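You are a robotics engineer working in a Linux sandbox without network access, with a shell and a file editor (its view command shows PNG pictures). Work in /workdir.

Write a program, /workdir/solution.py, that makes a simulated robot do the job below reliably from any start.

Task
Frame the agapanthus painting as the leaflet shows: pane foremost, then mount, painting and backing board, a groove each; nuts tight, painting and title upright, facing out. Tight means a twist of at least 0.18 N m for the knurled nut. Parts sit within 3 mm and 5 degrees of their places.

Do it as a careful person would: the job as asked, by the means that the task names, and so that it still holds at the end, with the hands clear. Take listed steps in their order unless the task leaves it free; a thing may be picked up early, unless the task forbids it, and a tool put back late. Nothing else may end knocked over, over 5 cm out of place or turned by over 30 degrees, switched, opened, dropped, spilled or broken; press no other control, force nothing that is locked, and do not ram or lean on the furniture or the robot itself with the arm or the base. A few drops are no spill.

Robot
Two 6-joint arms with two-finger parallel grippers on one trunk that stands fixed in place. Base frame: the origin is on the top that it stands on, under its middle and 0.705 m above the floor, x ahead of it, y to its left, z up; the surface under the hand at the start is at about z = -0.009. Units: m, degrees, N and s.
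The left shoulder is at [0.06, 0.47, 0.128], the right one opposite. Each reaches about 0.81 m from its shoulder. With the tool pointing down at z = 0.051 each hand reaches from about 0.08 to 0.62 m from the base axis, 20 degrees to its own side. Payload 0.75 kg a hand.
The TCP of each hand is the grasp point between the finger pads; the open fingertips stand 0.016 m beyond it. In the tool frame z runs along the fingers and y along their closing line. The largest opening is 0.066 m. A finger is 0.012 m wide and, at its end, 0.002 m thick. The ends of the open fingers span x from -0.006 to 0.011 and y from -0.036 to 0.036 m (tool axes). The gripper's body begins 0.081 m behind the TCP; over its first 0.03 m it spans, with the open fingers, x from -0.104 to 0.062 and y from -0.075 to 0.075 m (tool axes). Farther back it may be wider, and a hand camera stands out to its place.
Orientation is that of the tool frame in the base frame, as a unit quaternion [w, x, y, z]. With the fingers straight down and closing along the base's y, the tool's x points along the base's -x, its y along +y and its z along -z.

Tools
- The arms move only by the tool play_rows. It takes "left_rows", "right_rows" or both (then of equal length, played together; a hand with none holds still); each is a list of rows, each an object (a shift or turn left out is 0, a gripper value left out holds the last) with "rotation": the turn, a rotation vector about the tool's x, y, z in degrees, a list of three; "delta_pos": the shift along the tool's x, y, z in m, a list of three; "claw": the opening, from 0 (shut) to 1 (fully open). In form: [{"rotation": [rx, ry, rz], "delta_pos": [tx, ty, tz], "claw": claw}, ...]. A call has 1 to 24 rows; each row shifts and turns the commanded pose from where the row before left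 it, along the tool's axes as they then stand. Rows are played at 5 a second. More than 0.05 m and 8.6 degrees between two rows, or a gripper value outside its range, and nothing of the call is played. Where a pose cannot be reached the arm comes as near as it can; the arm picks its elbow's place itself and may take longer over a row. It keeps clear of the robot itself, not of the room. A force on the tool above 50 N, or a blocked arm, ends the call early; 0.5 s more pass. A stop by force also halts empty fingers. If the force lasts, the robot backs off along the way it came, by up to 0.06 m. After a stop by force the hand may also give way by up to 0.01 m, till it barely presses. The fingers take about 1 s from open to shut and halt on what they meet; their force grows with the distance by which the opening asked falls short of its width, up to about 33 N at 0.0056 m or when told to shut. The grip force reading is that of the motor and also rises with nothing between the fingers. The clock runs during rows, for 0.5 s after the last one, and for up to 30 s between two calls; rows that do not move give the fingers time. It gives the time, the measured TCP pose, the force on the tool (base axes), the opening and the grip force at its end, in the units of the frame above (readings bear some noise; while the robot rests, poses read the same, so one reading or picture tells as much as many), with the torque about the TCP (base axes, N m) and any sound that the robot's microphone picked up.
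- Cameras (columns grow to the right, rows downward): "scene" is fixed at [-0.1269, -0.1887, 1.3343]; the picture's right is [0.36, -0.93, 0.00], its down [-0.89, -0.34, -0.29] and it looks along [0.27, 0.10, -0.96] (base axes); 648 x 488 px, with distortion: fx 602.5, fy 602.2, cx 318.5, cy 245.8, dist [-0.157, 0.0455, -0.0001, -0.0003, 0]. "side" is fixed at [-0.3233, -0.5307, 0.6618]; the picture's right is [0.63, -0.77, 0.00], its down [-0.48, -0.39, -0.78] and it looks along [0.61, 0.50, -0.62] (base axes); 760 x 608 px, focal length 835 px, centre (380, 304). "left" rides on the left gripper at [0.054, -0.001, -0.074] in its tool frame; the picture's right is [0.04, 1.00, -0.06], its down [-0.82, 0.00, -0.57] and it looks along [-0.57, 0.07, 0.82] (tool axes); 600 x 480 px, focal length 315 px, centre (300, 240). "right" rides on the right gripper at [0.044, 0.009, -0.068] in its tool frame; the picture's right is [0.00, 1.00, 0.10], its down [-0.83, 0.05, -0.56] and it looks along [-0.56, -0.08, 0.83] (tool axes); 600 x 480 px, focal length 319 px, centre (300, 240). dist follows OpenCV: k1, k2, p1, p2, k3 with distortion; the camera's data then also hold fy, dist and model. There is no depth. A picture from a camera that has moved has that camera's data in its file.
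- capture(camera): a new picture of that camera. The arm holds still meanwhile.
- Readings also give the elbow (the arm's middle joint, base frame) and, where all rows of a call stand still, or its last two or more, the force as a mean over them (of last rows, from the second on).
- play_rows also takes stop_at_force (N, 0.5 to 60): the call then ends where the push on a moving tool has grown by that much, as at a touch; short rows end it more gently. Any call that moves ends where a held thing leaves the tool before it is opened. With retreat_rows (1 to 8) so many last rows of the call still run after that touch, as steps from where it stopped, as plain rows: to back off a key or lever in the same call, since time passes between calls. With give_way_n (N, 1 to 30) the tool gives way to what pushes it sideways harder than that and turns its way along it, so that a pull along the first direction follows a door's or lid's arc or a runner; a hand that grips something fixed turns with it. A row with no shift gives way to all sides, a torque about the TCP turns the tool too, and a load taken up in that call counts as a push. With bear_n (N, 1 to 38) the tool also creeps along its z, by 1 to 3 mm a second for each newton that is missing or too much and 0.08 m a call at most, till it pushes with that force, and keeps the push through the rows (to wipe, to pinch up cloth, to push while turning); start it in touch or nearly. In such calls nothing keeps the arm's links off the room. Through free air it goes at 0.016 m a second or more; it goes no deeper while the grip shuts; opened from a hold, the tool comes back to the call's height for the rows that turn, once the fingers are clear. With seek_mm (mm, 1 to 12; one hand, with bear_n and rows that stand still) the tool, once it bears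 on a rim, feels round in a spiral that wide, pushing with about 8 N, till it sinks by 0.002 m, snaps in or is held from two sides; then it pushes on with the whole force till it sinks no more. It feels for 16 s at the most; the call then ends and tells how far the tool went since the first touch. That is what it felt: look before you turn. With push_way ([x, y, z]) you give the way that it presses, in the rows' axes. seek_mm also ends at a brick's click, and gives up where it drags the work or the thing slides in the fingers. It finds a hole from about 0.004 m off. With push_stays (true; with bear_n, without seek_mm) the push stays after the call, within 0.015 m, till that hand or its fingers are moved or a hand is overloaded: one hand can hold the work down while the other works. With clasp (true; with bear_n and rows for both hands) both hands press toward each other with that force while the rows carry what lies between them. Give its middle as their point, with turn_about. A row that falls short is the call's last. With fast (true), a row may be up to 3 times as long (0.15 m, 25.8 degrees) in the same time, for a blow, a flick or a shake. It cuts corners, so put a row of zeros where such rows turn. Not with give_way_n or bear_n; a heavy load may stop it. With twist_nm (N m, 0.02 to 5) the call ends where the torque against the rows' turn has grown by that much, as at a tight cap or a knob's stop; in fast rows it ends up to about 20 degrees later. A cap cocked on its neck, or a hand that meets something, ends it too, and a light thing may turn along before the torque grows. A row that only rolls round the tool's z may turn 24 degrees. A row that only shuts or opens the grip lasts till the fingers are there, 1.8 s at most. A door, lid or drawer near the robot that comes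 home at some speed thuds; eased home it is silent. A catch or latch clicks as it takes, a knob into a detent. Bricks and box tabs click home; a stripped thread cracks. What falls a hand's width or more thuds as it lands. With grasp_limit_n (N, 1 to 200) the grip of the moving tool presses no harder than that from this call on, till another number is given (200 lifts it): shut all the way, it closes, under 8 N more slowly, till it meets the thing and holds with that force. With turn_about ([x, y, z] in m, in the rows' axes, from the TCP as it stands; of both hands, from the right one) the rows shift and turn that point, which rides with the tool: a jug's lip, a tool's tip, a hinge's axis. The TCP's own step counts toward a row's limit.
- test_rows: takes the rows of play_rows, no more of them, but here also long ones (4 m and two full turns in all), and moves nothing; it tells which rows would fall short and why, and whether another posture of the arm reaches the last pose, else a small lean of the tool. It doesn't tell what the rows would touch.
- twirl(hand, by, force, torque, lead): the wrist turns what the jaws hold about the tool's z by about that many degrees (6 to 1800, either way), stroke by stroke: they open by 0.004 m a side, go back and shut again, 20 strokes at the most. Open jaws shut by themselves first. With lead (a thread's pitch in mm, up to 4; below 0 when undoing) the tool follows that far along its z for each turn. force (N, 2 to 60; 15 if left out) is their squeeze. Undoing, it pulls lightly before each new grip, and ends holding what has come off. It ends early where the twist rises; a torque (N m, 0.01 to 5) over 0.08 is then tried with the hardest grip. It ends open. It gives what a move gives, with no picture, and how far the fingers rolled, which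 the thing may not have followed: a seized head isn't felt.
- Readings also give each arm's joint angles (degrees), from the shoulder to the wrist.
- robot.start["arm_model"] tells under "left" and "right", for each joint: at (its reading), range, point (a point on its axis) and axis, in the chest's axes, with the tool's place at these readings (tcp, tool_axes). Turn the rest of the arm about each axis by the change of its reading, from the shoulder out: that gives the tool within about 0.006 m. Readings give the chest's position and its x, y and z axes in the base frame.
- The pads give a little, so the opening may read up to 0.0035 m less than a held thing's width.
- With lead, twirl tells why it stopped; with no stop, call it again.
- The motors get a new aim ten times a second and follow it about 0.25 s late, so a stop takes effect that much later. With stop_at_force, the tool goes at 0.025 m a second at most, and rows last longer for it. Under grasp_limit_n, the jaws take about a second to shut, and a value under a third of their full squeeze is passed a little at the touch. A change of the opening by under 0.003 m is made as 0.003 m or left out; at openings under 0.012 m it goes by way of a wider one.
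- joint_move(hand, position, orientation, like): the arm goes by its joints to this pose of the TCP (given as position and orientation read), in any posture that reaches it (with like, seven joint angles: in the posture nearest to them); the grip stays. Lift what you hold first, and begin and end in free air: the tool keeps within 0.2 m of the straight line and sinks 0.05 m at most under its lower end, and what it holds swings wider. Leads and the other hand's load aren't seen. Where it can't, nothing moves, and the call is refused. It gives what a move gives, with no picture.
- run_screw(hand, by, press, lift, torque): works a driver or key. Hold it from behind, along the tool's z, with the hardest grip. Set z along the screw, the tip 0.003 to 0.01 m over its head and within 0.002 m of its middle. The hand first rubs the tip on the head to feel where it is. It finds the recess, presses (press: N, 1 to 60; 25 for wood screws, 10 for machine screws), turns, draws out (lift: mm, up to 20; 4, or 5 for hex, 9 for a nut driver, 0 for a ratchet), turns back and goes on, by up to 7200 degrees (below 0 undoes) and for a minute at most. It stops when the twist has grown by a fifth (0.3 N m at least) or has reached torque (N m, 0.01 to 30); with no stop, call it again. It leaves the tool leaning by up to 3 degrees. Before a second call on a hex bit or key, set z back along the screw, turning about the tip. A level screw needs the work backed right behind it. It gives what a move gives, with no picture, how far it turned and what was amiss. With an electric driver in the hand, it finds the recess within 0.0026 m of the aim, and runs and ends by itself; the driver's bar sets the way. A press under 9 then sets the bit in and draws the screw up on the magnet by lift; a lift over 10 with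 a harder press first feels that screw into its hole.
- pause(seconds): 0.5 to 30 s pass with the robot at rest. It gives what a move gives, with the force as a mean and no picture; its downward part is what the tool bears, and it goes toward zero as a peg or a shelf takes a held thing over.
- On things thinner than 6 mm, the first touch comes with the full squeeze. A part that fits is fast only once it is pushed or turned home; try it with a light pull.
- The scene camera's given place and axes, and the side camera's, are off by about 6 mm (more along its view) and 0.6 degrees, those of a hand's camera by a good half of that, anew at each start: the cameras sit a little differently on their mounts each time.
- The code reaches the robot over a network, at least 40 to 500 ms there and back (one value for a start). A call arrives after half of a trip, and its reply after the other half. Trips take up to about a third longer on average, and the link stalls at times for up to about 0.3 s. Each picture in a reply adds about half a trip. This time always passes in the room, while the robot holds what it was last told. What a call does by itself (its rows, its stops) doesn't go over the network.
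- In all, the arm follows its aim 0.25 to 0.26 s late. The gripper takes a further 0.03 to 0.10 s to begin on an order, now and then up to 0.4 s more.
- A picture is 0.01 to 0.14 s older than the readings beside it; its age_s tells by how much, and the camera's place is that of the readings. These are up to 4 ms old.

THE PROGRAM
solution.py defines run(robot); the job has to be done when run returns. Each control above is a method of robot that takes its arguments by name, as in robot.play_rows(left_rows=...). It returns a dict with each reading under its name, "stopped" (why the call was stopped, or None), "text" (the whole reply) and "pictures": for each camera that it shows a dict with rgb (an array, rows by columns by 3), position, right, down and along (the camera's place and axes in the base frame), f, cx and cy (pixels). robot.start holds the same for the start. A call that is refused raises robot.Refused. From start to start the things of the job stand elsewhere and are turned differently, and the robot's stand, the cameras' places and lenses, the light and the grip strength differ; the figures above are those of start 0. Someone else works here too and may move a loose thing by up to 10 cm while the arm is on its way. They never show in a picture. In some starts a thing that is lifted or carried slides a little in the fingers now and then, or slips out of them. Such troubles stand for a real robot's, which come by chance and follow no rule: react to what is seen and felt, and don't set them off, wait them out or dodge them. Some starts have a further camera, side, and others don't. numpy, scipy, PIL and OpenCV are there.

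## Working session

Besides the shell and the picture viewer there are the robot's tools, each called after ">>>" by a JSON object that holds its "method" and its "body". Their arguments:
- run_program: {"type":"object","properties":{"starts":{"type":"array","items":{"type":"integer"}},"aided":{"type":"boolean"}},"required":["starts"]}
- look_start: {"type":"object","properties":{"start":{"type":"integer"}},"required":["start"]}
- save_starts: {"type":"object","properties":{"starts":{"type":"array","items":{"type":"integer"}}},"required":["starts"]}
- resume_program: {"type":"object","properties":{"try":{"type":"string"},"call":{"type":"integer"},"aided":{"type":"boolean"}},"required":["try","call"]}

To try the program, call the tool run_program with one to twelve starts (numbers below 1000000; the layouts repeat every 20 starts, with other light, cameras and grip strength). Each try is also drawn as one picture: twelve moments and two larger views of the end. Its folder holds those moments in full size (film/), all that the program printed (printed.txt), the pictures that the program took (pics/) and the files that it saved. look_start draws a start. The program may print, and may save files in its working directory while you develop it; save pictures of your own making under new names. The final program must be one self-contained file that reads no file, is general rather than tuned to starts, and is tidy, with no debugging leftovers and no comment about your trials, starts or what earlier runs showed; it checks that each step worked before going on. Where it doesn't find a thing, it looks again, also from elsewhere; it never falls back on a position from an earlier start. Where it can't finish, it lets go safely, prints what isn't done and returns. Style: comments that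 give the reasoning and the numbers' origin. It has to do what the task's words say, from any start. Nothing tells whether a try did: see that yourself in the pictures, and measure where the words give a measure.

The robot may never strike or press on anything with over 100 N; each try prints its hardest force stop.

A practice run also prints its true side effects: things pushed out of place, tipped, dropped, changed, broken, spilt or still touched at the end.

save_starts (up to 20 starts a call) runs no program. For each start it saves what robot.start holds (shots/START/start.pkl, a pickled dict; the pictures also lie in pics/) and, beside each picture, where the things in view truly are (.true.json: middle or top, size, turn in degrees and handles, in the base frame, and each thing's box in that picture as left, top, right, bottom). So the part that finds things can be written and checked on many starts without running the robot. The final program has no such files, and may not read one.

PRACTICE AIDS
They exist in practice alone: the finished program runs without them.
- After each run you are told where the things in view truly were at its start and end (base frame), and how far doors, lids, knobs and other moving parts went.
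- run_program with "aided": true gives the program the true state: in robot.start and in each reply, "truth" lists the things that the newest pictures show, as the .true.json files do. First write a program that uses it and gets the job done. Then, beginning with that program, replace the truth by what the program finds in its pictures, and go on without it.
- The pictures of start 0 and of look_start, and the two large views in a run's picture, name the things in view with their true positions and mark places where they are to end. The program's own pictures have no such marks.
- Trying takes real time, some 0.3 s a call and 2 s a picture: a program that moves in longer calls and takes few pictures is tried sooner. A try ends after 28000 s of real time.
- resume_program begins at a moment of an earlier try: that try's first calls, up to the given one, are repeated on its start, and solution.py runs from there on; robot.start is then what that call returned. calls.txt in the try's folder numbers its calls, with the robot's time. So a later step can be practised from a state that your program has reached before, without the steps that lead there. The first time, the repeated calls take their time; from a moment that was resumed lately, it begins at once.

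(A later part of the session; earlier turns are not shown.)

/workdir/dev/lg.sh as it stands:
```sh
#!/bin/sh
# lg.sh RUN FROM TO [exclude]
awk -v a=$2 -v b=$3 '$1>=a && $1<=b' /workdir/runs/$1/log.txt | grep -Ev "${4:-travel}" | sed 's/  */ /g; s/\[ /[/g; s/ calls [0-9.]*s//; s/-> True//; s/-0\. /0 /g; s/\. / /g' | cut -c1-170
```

View /workdir/v/m.png

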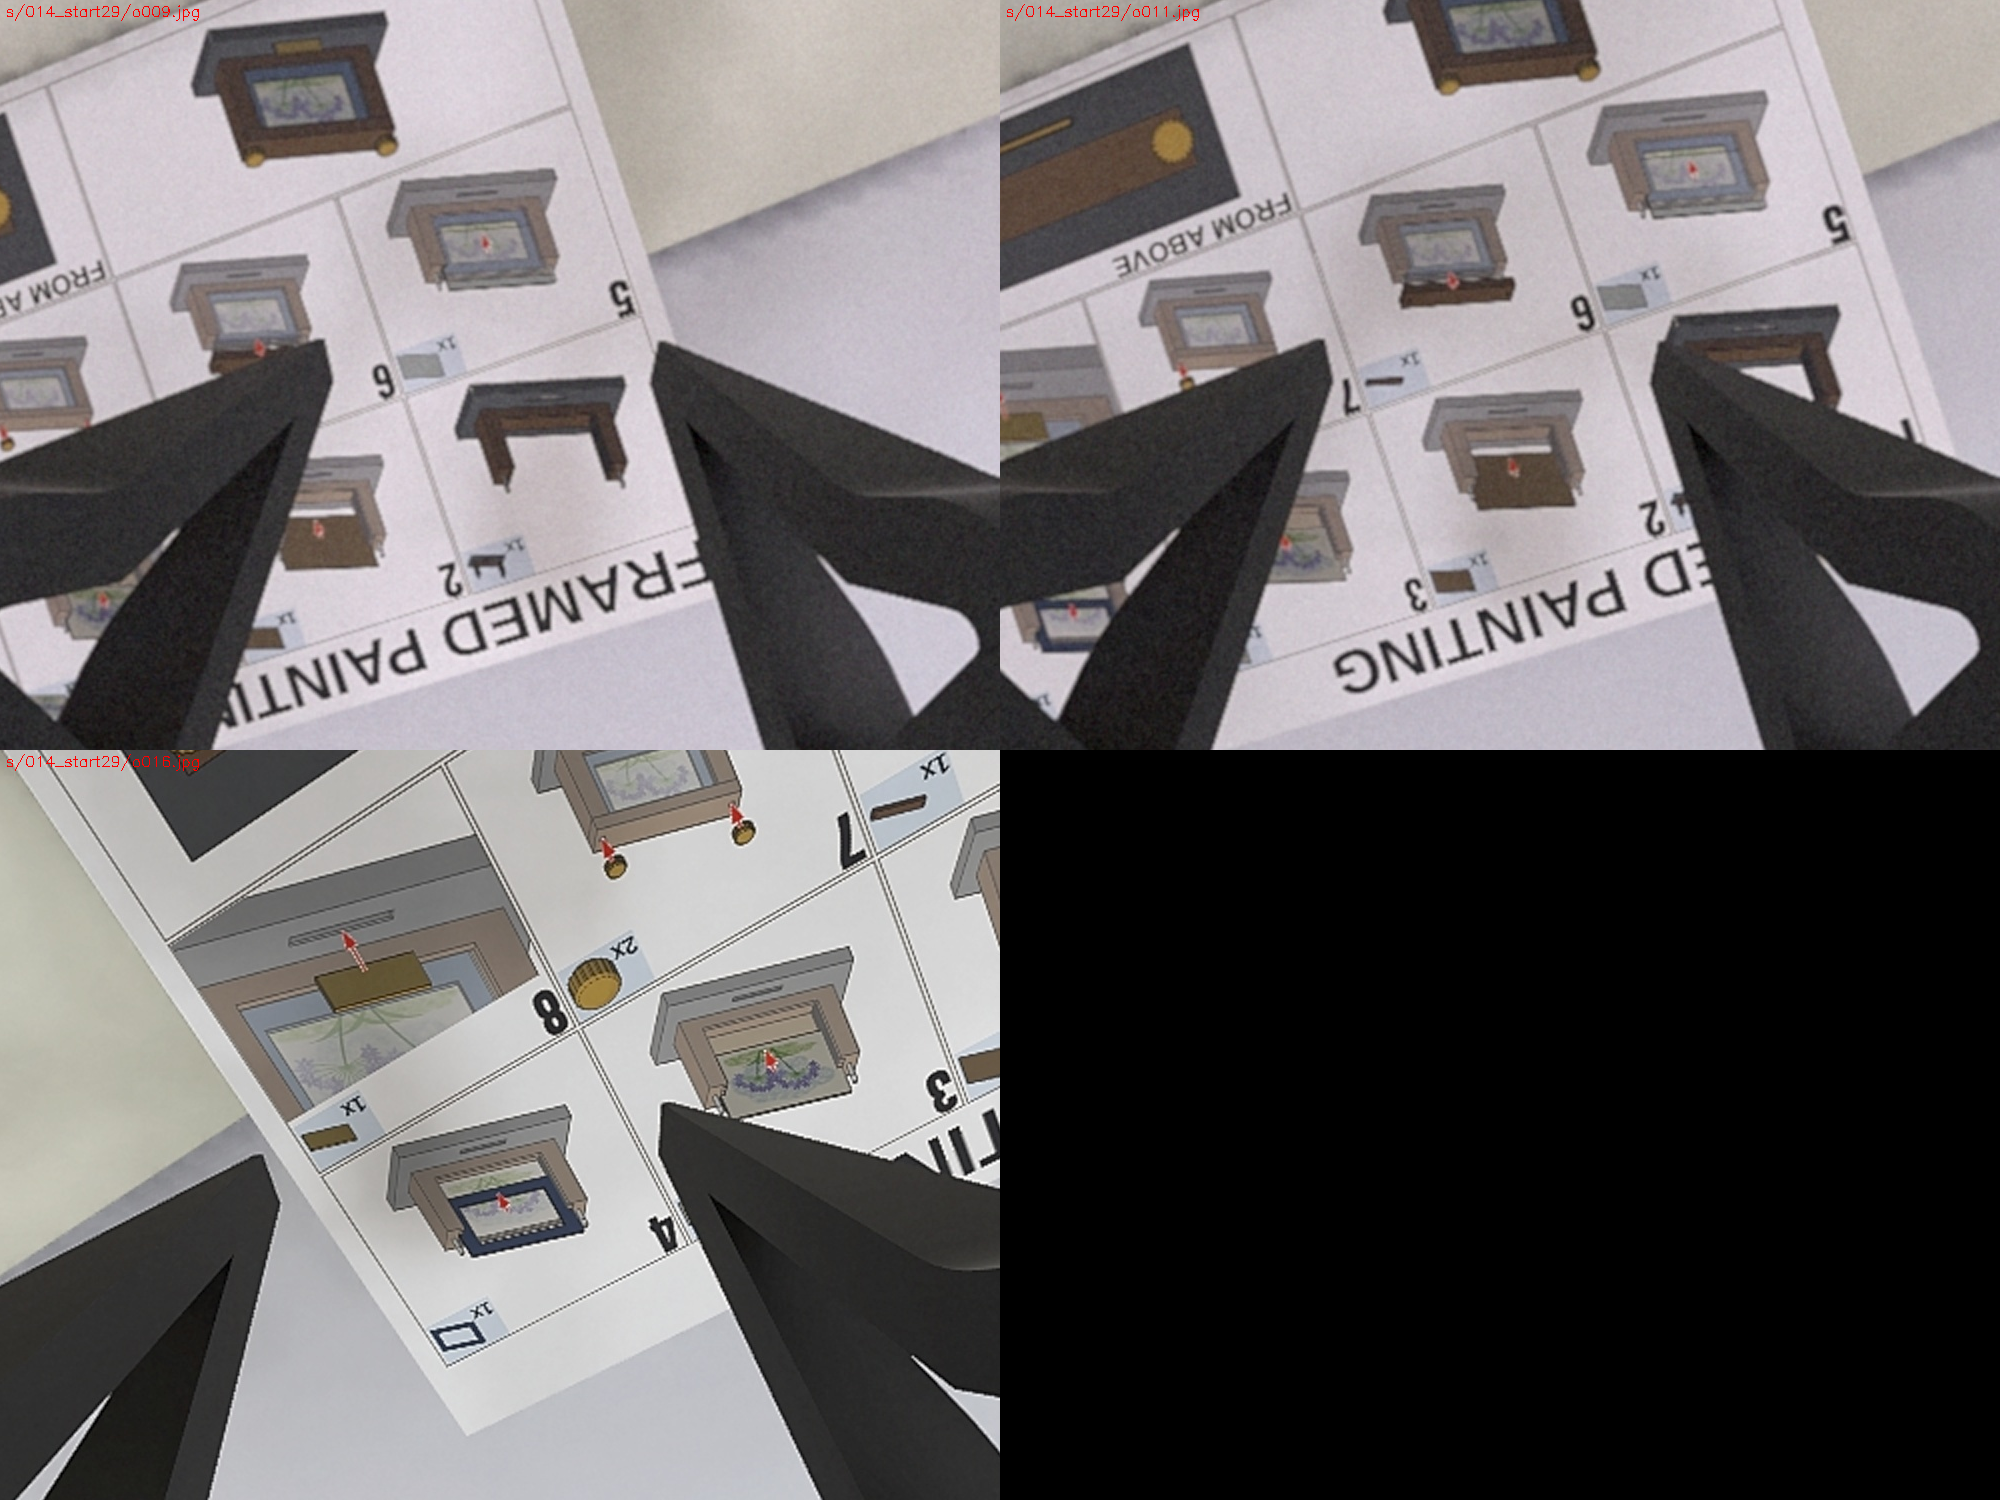

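```bash
cd /workdir && for s in 29 32 34; do echo == $s; grep -E "=====|nod -5|seated|gripped|UNCONF" runs/013_start$s/log.txt | sed 's/  */ /g' | cut -d' ' -f4- | tr '\n' ';' | sed 's/=====/\n/g'; echo; done; dev/lg.sh 013_start34 145 170; dev/lg.sh 013_start32 215 250 "travel|look"; dev/lg.sh 013_start32 232 250 "travel|ends"
```

```text
== 29

 backing board;gripped 0.0021 33.0;nod -5 [-0.4 -0.6 -2.7 -0.4 -0.7 -2.4];seated [-0.3 -0.1 -0.4 0. -0.2 0. ];
 painting;gripped 0.0023 33.4;-5 [ 0.6 0.9 -4.4 0.6 0.8 -3.7];[ 0.3 0.7 -0.4 -0. 0.1 0. ];mount;0.0018 33.0;-5 [-0.9 -0.2 -0. -0.9 -0.4 -0.5];-5 [-0. -0.8 -0.6 -0. -0.3 -0.8];-5 [ 0. -0.8 -1.1 0. -0.4 -1.4];-5 [-0.2 -0.8 -5.6 -0.2 -1.1 -4.2];[-0.6 -0.4 0.4 -0.4 -0.1 -0.1];pane;0.0021 33.5;-5 [-0.7 -0.1 -4.1 -0.7 -0. -5.6];[-0.4 -0. -0.3 0.1 0.1 -0. ];rail;0.0354 33.5;-5 [-0.1 0.1 -6.1 -0.1 -0.2 -6.9];[-0.7 -0. 0.1 -0. 0. 0.1];
== 32

 backing board;gripped 0.002 32.9;nod -5 [-0.5 0.5 -3.7 -0.5 0.1 -2.8];seated [-0.4 0.1 -0.2 0. -0.2 0.1];
 painting;gripped 0.0024 33.1;-5 [ 0.2 0.7 -4.1 0.2 0.6 -4.6];[-0.2 -0.2 -0.6 -0.6 0.1 0. ];mount;0.0017 33.0;-5 [0.7 0.6 0.7 0.7 0.3 1.9];-5 [ 0.3 0.4 -1. 0.3 -0.2 -1.3];[ 0.1 -0.5 0.4 -0.2 0.1 -0.1];pane;0.0024 33.1;-5 [ 0.8 0.5 -7.1 0.8 0.3 -7.5];[-0.3 0.1 -0.3 0.1 -0.2 -0. ];rail;0.0333 32.4;
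== 34

 backing board;gripped 0.0015 33.0;nod -5 [-0.8 -0.2 -5.7 -0.8 0.1 -5.7];seated [-0.4 0.2 -0.3 0.1 -0.1 -0. ];
 painting;0.0022 32.8;-5 [-0.6 0.1 -5.2 -0.6 -0.3 -7.4];[ 0.2 -0.1 0. 0.1 0.1 0.1];mount;0.0015 33.0;-5 [ 0.4 -0.3 0.3 0.4 -0.2 1.2];
147 343 settle r [-0.4 0.4 -1.4 -0.5 -0.4 0 ]  (3)
148 343 look l fram 89 rrck 99 lrck 77 firs 79 rail 99 moun 84 pain 99 back 83
149 343 look r fram 63 moun 88 back 99 pain 95
149 343 ends [-0.5 0.6 1.4 -0.5 0.6 1.6] doubt 0.28 inhand [1 -0.4 -5.6 -0.2 -0.8 -0.6]
157 354 settle r [0.1 -0.1 -0.9 -0.7 -0.5 0 ]  (8)
158 355 nod -5 [0.4 -0.3 0.3 0.4 -0.2 1.2]
159 356 nod 4.0 [1.5 -0.8 2.3 1.4 -0.5 3.5]
160 358 settle r [0.7 -0.4 -0.5 -0.7 -0.7 0.1]  (1)
161 358 look l fram 90 rrck 99 lrck 77 firs 89 rail 99 moun 89 pain 92 back 86
162 358 look r fram 62 moun 73 back 99 pain 99
162 358 ends [0.5 -0.7 1.8 0.5 -0.4 2.8] doubt 0.26 inhand [1 -0.3 -5.7 -0.2 -0.8 -0.6]
164 362 STOP play_rows stopped in row 6 (right hand): the held thing left the tool; the commanded pose is now the measured one
164 362 settle r [0.2 -0.4 1.9 -0.4 0.1 0 ] TROUBLE the right arm was stopped while aiming: stopped in row 6 (right hand): the held thing left the tool; the commanded pos
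217 441 settle l [1.2 -0.3 0.2 0.5 0.2 -0.1]  (1)
219 443 settle l [0.8 0 -0.5 -0.1 0 0.5]  (0)
220 445 gripped 0.0333 32.4
229 480 ends [-2.1 1 26.3 -2.2 2.1 32 ] doubt 0.42 inhand [-0.4 -0.1 -0.5 0.1 0 0.4]
230 483 nod 10 [-1.5 1.2 9.7 -1.5 2.4 10.6]
231 484 settle l [-0.1 0.7 1.5 -0.1 0.2 0.5]  (1)
233 487 settle l [0.5 -0.2 -0.2 -0.5 0.4 -0.1]  (2)
235 487 ends [0.5 2.6 3 0.5 2.4 2.7] doubt 1.26 inhand [-0.4 -0.1 -0.5 0.1 -0.1 0.3]
239 497 ends [0.1 2.1 2.7 0.1 2.3 2.2] doubt 1.29 inhand [-0.4 -0.2 -0.8 -0.4 0 0.3]
242 501 ends [1.1 2.1 2.7 1.1 2.2 2.2] doubt 1.26 inhand [-0.4 -0.2 -0.7 -0.4 0 0.3]
245 504 ends [1.7 2 2.7 1.7 2.1 2.4] doubt 1.25 inhand [-0.4 -0.2 -0.7 -0.3 0 0.3]
233 487 settle l [0.5 -0.2 -0.2 -0.5 0.4 -0.1]  (2)
234 487 look r fram 80 rrck 81 lrck 96 rail 95
235 487 look l fram 99 lrck 99 firs 77 rail 95
238 497 look r fram 81 lrck 81 moun 65 pain 99 back 99 rail 99 pane 99
239 497 look l fram 99 lrck 99 firs 63 rail 91
241 501 look r fram 91 lrck 82 moun 77 pain 99 back 99 rail 96 pane 99
242 501 look l fram 99 lrck 99 firs 63 rail 91
244 504 look r fram 92 lrck 84 moun 80 pain 99 back 99 rail 95 pane 99
245 504 look l fram 99 lrck 99 firs 68 rail 91
```

```bash
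cd /workdir && wc -l src/*.py dev/*.py && cat mk.sh
```

```text
   175 src/a_geo.py
   145 src/b_parts.py
   133 src/c_estimate.py
   270 src/d_vision.py
   293 src/e_arm.py
    92 src/f_find.py
   197 src/g_bench.py
   117 src/h_survey.py
   141 src/i_plan.py
   129 src/j_handle.py
    31 dev/crop.py
     5 dev/ed.py
    28 dev/exp1.py
    44 dev/exp2.py
    26 dev/exp3.py
    32 dev/exp4.py
    37 dev/exp5.py
    25 dev/fake.py
     9 dev/g.py
    56 dev/hook.py
    21 dev/id1.py
    44 dev/id2.py
    46 dev/id3.py
    28 dev/id4.py
    39 dev/id5.py
   137 dev/ident.py
    17 dev/jl.py
    40 dev/kin0.py
    19 dev/lag.py
    22 dev/lay.py
    13 dev/mont.py
    41 dev/mv0.py
    29 dev/o.py
    43 dev/off.py
    11 dev/pm.py
     9 dev/reach.py
    13 dev/rec.py
    10 dev/t0.py
    10 dev/t1.py
    17 dev/t2.py
    25 dev/t3.py
    11 dev/t_job.py
     8 dev/t_leaf.py
    24 dev/t_park.py
    16 dev/t_slow.py
     7 dev/t_survey.py
    22 dev/world.py
  2707 total
#!/bin/sh
cd /workdir; cat src/[a-z]_*.py > solution.py
[ -n "$1" ] && cat dev/hook.py dev/$1.py >> solution.py
python3 -m py_compile solution.py
```

```bash
cd /workdir && cat src/a_geo.py src/b_parts.py
```

```text
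"""Frame the agapanthus painting with two soft-jointed arms.

The grooves leave about 1 mm of play, while the arms are read some degrees wrong and stick
and slip by millimetres. So the program
  * keeps one estimate (a Kalman filter) of the parts' places and of the arms' and cameras'
    errors, and feeds it by fitting the parts' edges to every picture,
  * lets the idle hand's camera watch each part just before it goes in, and
  * closes the loop on the joint readings before every touch.
The steps follow the leaflet: backing board, painting, mount, pane, top rail, nuts, title.

Lengths are in metres and angles in radians, unless a table says mm. A pose is a 4 x 4 matrix.
"""
import itertools

import cv2
import numpy as np
from numpy.linalg import inv, norm
from scipy.spatial.transform import Rotation

MM = 1e-3
DEG = np.pi / 180
X, Y, Z = 0, 1, 2
UP = np.array([0.0, 0.0, 1.0])
SIDE = {'left': 1, 'right': -1}


class Trouble(Exception):
    """A step did not work out; the text tells what was seen or felt."""


# ------------------------------------------------------------------------------- geometry

def shift(x=0.0, y=0.0, z=0.0):
    pose = np.eye(4)
    pose[:3, 3] = x, y, z
    return pose


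def turn(axis, angle):
    """The turn about one axis; an array of angles gives an array of poses."""
    i, j = (axis + 1) % 3, (axis + 2) % 3
    pose = np.zeros(np.shape(angle) + (4, 4))
    pose[..., axis, axis] = pose[..., 3, 3] = 1
    pose[..., i, i] = pose[..., j, j] = np.cos(angle)
    pose[..., j, i] = np.sin(angle)
    pose[..., i, j] = -pose[..., j, i]
    return pose


def from_vector(vector):
    """The pose for six numbers: a shift and a rotation vector."""
    vector = np.array(vector, float)
    pose = np.zeros(vector.shape[:-1] + (4, 4))
    pose[..., :3, :3] = Rotation.from_rotvec(vector[..., 3:]).as_matrix()
    pose[..., :3, 3] = vector[..., :3]
    pose[..., 3, 3] = 1
    return pose


def to_vector(pose):
    rotation = Rotation.from_matrix(np.array(pose[..., :3, :3])).as_rotvec()
    return np.concatenate([pose[..., :3, 3], rotation], -1)


def carry(pose, points):
    """Points given in a pose's own axes, in the axes that the pose is given in."""
    points = np.asarray(points, float)
    offset = pose[..., None, :3, 3] if pose.ndim > 2 and points.ndim > 1 else pose[..., :3, 3]
    return points @ np.swapaxes(pose[..., :3, :3], -1, -2) + offset


def heading(pose):
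    return np.arctan2(pose[..., Y, X], pose[..., X, X])


def wrap(angle):
    return (angle + np.pi) % (2 * np.pi) - np.pi


def pointing_down(yaw, tilt=0.0):
    """Tool axes with the camera's side toward yaw and the fingers leaning that way by tilt."""
    return turn(Z, yaw) @ turn(Y, -tilt) @ turn(X, np.pi)


def between(start, end, step):
    """Poses on the straight way from start (left out) to end; 0.2 m of lever count a turn."""
    way = to_vector(inv(start) @ end)
    count = int(max(norm(way[:3]), 0.2 * norm(way[3:])) / step) + 1
    return start @ from_vector(np.arange(1, count + 1)[:, None] / count * way)


# ----------------------------------------------------------------------------- kinematics
# Link lengths as robot.start["arm_model"] gives them. Of the seven angles read, the third is
# a dummy, and the left arm counts its three rolling joints the other way round.

UPPER_ARM = (0.05955, 0.0, 0.3)
FOREARM = 0.3
HAND = 0.1997
# Some degrees inside the joints' ranges, and off the stretched elbow and the straight wrist,
# where the robot would choose another posture for the same row.
JOINT_LOW = np.array([-150, -98, 24, -168, 12, -171]) * DEG
JOINT_HIGH = np.array([150, 67, 165, 168, 123, 171]) * DEG
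MAX_OPENING = 0.066
FINGERTIP = 0.0155          # beyond the TCP
PAD_MIDDLE = 0.0025         # along the tool's x: the fingers' ends span -6 to 11 mm


def shoulder(side):
    return np.array([0.06, 0.47 * SIDE[side], 0.128])


def links(side, q):
    """Poses of the upper arm, the forearm and the tool at joint angles q (..., 6)."""
    upper = shift(*shoulder(side)) @ turn(Z, q[..., 0]) @ turn(Y, q[..., 1])
    fore = upper @ shift(*UPPER_ARM) @ turn(Y, q[..., 2])
    wrist = turn(Z, q[..., 3]) @ turn(Y, q[..., 4]) @ turn(Z, q[..., 5])
    return upper, fore, fore @ shift(z=FOREARM) @ wrist @ shift(z=HAND)


def tool_at(side, q):
    return links(side, q)[2]


def joints_for(side, tool):
    """Joint angles (elbow up, wrist bent down) for tool poses; joint_room tells the reach."""
    wrist = tool[..., :3, 3] - HAND * tool[..., :3, Z] - shoulder(side)
    upper, crank = norm(UPPER_ARM), np.arctan2(UPPER_ARM[X], UPPER_ARM[Z])
    cosine = ((wrist ** 2).sum(-1) - upper ** 2 - FOREARM ** 2) / (2 * upper * FOREARM)
    bend = np.arccos(np.clip(cosine, -1, 1)) - np.maximum(cosine - 1, 0)    # < 0: out of reach
    q0 = np.arctan2(wrist[..., Y], wrist[..., X])
    q1 = (np.arctan2(np.hypot(wrist[..., X], wrist[..., Y]), wrist[..., Z]) - crank
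          - np.arctan2(FOREARM * np.sin(bend), upper + FOREARM * np.cos(bend)))
    q2 = bend + crank
    rest = np.swapaxes(turn(Z, q0) @ turn(Y, q1 + q2), -1, -2) @ tool
    return np.stack([q0, q1, q2, np.arctan2(rest[..., Y, Z], rest[..., X, Z]),
                     np.arccos(np.clip(rest[..., Z, Z], -1, 1)),
                     np.arctan2(rest[..., Z, Y], -rest[..., Z, X])], -1)


def joint_room(q):
    """The angle left to the nearest end of a joint's range, or till the block on the back
    of the hand (42 degrees off its axis, seen from the wrist) comes down on the forearm."""
    apart = np.arccos(-np.cos(42 * DEG) * np.cos(q[..., 4])
                      - np.sin(42 * DEG) * np.sin(q[..., 4]) * np.cos(q[..., 5]))
    return np.minimum(np.minimum(q - JOINT_LOW, JOINT_HIGH - q).min(-1), apart - 30 * DEG)


def hand_balls(opening):
    """Balls (x, y, z, radius; tool axes) that cover the gripper, the fingers first.

    The fingers are wedges that widen from the tip; their outline is measured in the hand
    cameras' pictures, the body's is from the robot's description (all in mm).
    """
    finger = [(-1, 1, 12, 3.5), (6, 1, 12, 3.5), (-2.5, 2.5, 4, 4.5), (7, 2.5, 4, 4.5),
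              (-4, 4.5, -6, 6), (7.5, 4.5, -6, 6), (-6, 7, -18, 8), (8, 7, -18, 8),
              (-11, 10, -33, 11), (9, 10, -33, 11), (-19, 11, -52, 15), (11, 11, -52, 15)]
    fingers = [(x, sign * (opening / 2 / MM + y), z, radius)
               for x, y, z, radius in finger for sign in (1, -1)]
    slide = [(0, y, -88, 28) for y in (-52, -26, 0, 26, 52)]
    body = [(50, 0, -78, 20), (38, 0, -105, 26), (-83, 0, -108, 34), (-45, 0, -115, 30),
            (0, 0, -120, 40), (0, 0, -160, 40), (0, 0, -200, 42)]
    return np.array(fingers + slide + body) * MM


TIP_BALLS, FINGER_BALLS = 16, 24
UPPER_BALLS = np.array([(0, 0, 0.14, 0.045), (0, 0, 0.22, 0.045), (0.005, 0, 0.29, 0.05)])
FORE_BALLS = np.array([(0, 0, z, radius) for z, radius in
                       ((0, 0.055), (0.06, 0.042), (0.12, 0.04), (0.18, 0.045), (0.24, 0.045))])


def arm_balls(side, q, on_tool):
    """Centres (..., n, 3) and radii (n) of the balls on the tool and those that cover the arm."""
    groups = list(zip(links(side, q), (UPPER_BALLS, FORE_BALLS, on_tool)))[::-1]
    return (np.concatenate([carry(pose, balls[:, :3]) for pose, balls in groups], -2),
            np.concatenate([balls[:, 3] for _, balls in groups]))


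# ---------------------------------------------------------------------------------- parts
# The kit's proportions in mm, measured by fitting edges in many views. The whole kit comes
# a little larger or smaller, across and in height apart; the estimate finds those two factors.
# A part's own X runs along its length, its front looks toward -Y, and Z = 0 is its underside.

BASE_TOP = 21.45
POST_X, POST_Y, POST_TOP = (69.1, 92.0), (-15.3, 20.5), 131.9
GROOVE_END = 75.9
GROOVE_Y = {'pane': -7.9, 'mount': -0.9, 'painting': 6.1, 'backing board': 13.1}
SILL_TOP, GROOVE_FLOOR = 31.0, 32.3
STUD_X, STUD_Y, STUD_TOP = 82.7, 2.6, 161.2
TITLE_Y, TITLE_FLOOR = -31.9, 13.5
SHEET_X, SHEET_TOP = 75.0, 105.0
TITLE_X, TITLE_TOP = 28.0, 24.0
HALF_THICKNESS = 1.5
RAIL_X, RAIL_Y, RAIL_TOP = 92.1, 18.0, 18.0
NUT_RADIUS, NUT_TOP = 12.3, 18.0
RACK_TOP, RACK_SLOT_Y, RACK_FLOOR = 19.55, 45.3, 5.0
HOLDER_TOP, HOLDER_FLOOR = 11.75, 4.0
FOOT = 0.6                  # so much of a standing part's side is lost in the table's cover


def outline(xs, ys, z):
    corners = [(xs[0], ys[0], z), (xs[1], ys[0], z), (xs[1], ys[1], z), (xs[0], ys[1], z)]
    return list(zip(corners, corners[1:] + corners[:1]))


def uprights(xs, ys, zs):
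    return [((x, y, zs[0]), (x, y, zs[1])) for x in xs for y in ys]


def block(xs, ys, zs):
    return outline(xs, ys, zs[0]) + outline(xs, ys, zs[1]) + uprights(xs, ys, zs)


def ring(x, y, z, radius, count=8):
    """A polygon whose sides touch the circle at their middles, where they are sampled."""
    radius = radius / np.cos(np.pi / count)
    corners = [(x + radius * np.cos(angle), y + radius * np.sin(angle), z)
               for angle in np.linspace(0, 2 * np.pi, count + 1)]
    return list(zip(corners, corners[1:]))


def both(half):
    return -half, half


class Shape:
    """Edges to look for, and boxes (x range, y range, z range) that hide and collide."""

    def __init__(self, edges, boxes, clear=False):
        self.edges = np.array(edges, float) * MM
        self.boxes = np.sort(np.array(boxes, float), -1).swapaxes(1, 2) * MM
        self.low, self.high = self.boxes[:, 0].min(0), self.boxes[:, 1].max(0)
        self.clear = clear

    def edges_from(self, eye):
        return self.edges


class Round(Shape):
    """An upright cylinder. It glitters, so only its outline against the background counts."""

    def __init__(self, radius, height):
        rims = [ring(0, 0, z, radius - 0.3, 16) for z in (FOOT / 2, height)]    # mid-knurl
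        super().__init__(rims[0] + rims[1], [(both(radius), both(radius), (0, height))])

    def edges_from(self, eye):
        radius, height = self.high[X], self.high[Z]
        lower, upper = np.split(self.edges, 2)
        outward = lower.mean(1)[:, :2]
        facing = ((eye[:2] - outward) * outward).sum(1) > 0
        edges = [*lower[facing != (eye[Z] < 0)], *upper[facing != (eye[Z] > height)]]
        if norm(eye[:2]) > radius:
            for sign in (1, -1):
                angle = np.arctan2(eye[Y], eye[X]) + sign * np.arccos(radius / norm(eye[:2]))
                edges += uprights([radius * np.cos(angle)], [radius * np.sin(angle)], (0, height))
        return np.array(edges)


def frame_shape():
    base = both(110), both(47.5), (FOOT, BASE_TOP)
    sill = both(POST_X[0]), POST_Y, (BASE_TOP, SILL_TOP)
    lip = both(POST_X[0]), (POST_Y[0], -10.9), (BASE_TOP, 38.0)
    boxes = [base, sill, lip]
    edges = block(*base) + outline(both(28.9), (TITLE_Y - 2.1, TITLE_Y + 2.1), BASE_TOP)
    edges += outline(both(POST_X[1]), POST_Y, BASE_TOP)
    edges += [((-POST_X[0], y, z), (POST_X[0], y, z))
              for y, z in ((POST_Y[1], SILL_TOP), (lip[Y][0], lip[Z][1]), (lip[Y][1], lip[Z][1]))]
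    for end in (1, -1):
        inner, outer, bottom = end * POST_X[0], end * POST_X[1], end * GROOVE_END
        stud = end * STUD_X
        boxes += [((inner, outer), POST_Y, (BASE_TOP, POST_TOP)),
                  ((stud - 3, stud + 3), (STUD_Y - 3, STUD_Y + 3), (POST_TOP, STUD_TOP))]
        edges += uprights((inner, outer), POST_Y, (lip[Z][1], POST_TOP))
        edges += outline((inner, outer), POST_Y, POST_TOP)[:3]
        for y in GROOVE_Y.values():
            edges += [((bottom, y - 2.85, POST_TOP), (bottom, y + 2.85, POST_TOP))]
            edges += uprights([inner], (y - 1.8, y + 1.8), (43, POST_TOP - 12))
    return Shape(edges, boxes)


def stand_shape(half_x, half_y, top, screw_x, slots=()):
    """A rack or the title's holder: a slotted board with two screw heads."""
    board = both(half_x), both(half_y), (FOOT, top)
    edges = block(*board) + [edge for x in both(screw_x) for edge in ring(x, 0, top + 1.1, 2.9)]
    for y in slots:
        edges += outline(both(77.8), (y - 2.7, y + 2.7), top)
    return Shape(edges, [board])


def plate_shape(half_x, top, clear=False):
    plate = both(half_x), both(HALF_THICKNESS), (0, top)
    return Shape(block(*plate), [plate], clear)


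def mount_shape():
    faces, window_x, window_z = both(HALF_THICKNESS), 55.5, (18.0, 87.0)
    bars = [(both(SHEET_X), faces, zs) for zs in ((0, window_z[0]), (window_z[1], SHEET_TOP))]
    bars += [((end * window_x, end * SHEET_X), faces, (0, SHEET_TOP)) for end in (1, -1)]
    edges = block(both(SHEET_X), faces, (0, SHEET_TOP)) + block(both(window_x), faces, window_z)
    return Shape(edges, bars)


def rail_shape():
    bar = both(RAIL_X), both(RAIL_Y), (FOOT / 2, RAIL_TOP)
    holes = [edge for x in both(STUD_X) for edge in ring(x, 0, RAIL_TOP, 3.2)]
    return Shape(block(*bar) + holes, [bar])


RACK = stand_shape(87.1, 60.4, RACK_TOP, 60.2, both(RACK_SLOT_Y))
NUT = Round(NUT_RADIUS, NUT_TOP)
SHAPES = {
    'frame': frame_shape(), 'left rack': RACK, 'right rack': RACK, 'rail': rail_shape(),
    'holder': stand_shape(45, 11.9, HOLDER_TOP, 38), 'mount': mount_shape(),
    'painting': plate_shape(SHEET_X, SHEET_TOP), 'backing board': plate_shape(SHEET_X, SHEET_TOP),
    'title': plate_shape(TITLE_X, TITLE_TOP), 'first nut': NUT, 'second nut': NUT,
    'pane': plate_shape(SHEET_X, SHEET_TOP, clear=True),
}
RACKS = ('left rack', 'right rack')
NUTS = ('first nut', 'second nut')
LOOSE = ('frame', 'rail') + NUTS    # the racks and the holder are screwed down
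SHEETS = ('backing board', 'painting', 'mount', 'pane')     # in the leaflet's order
```

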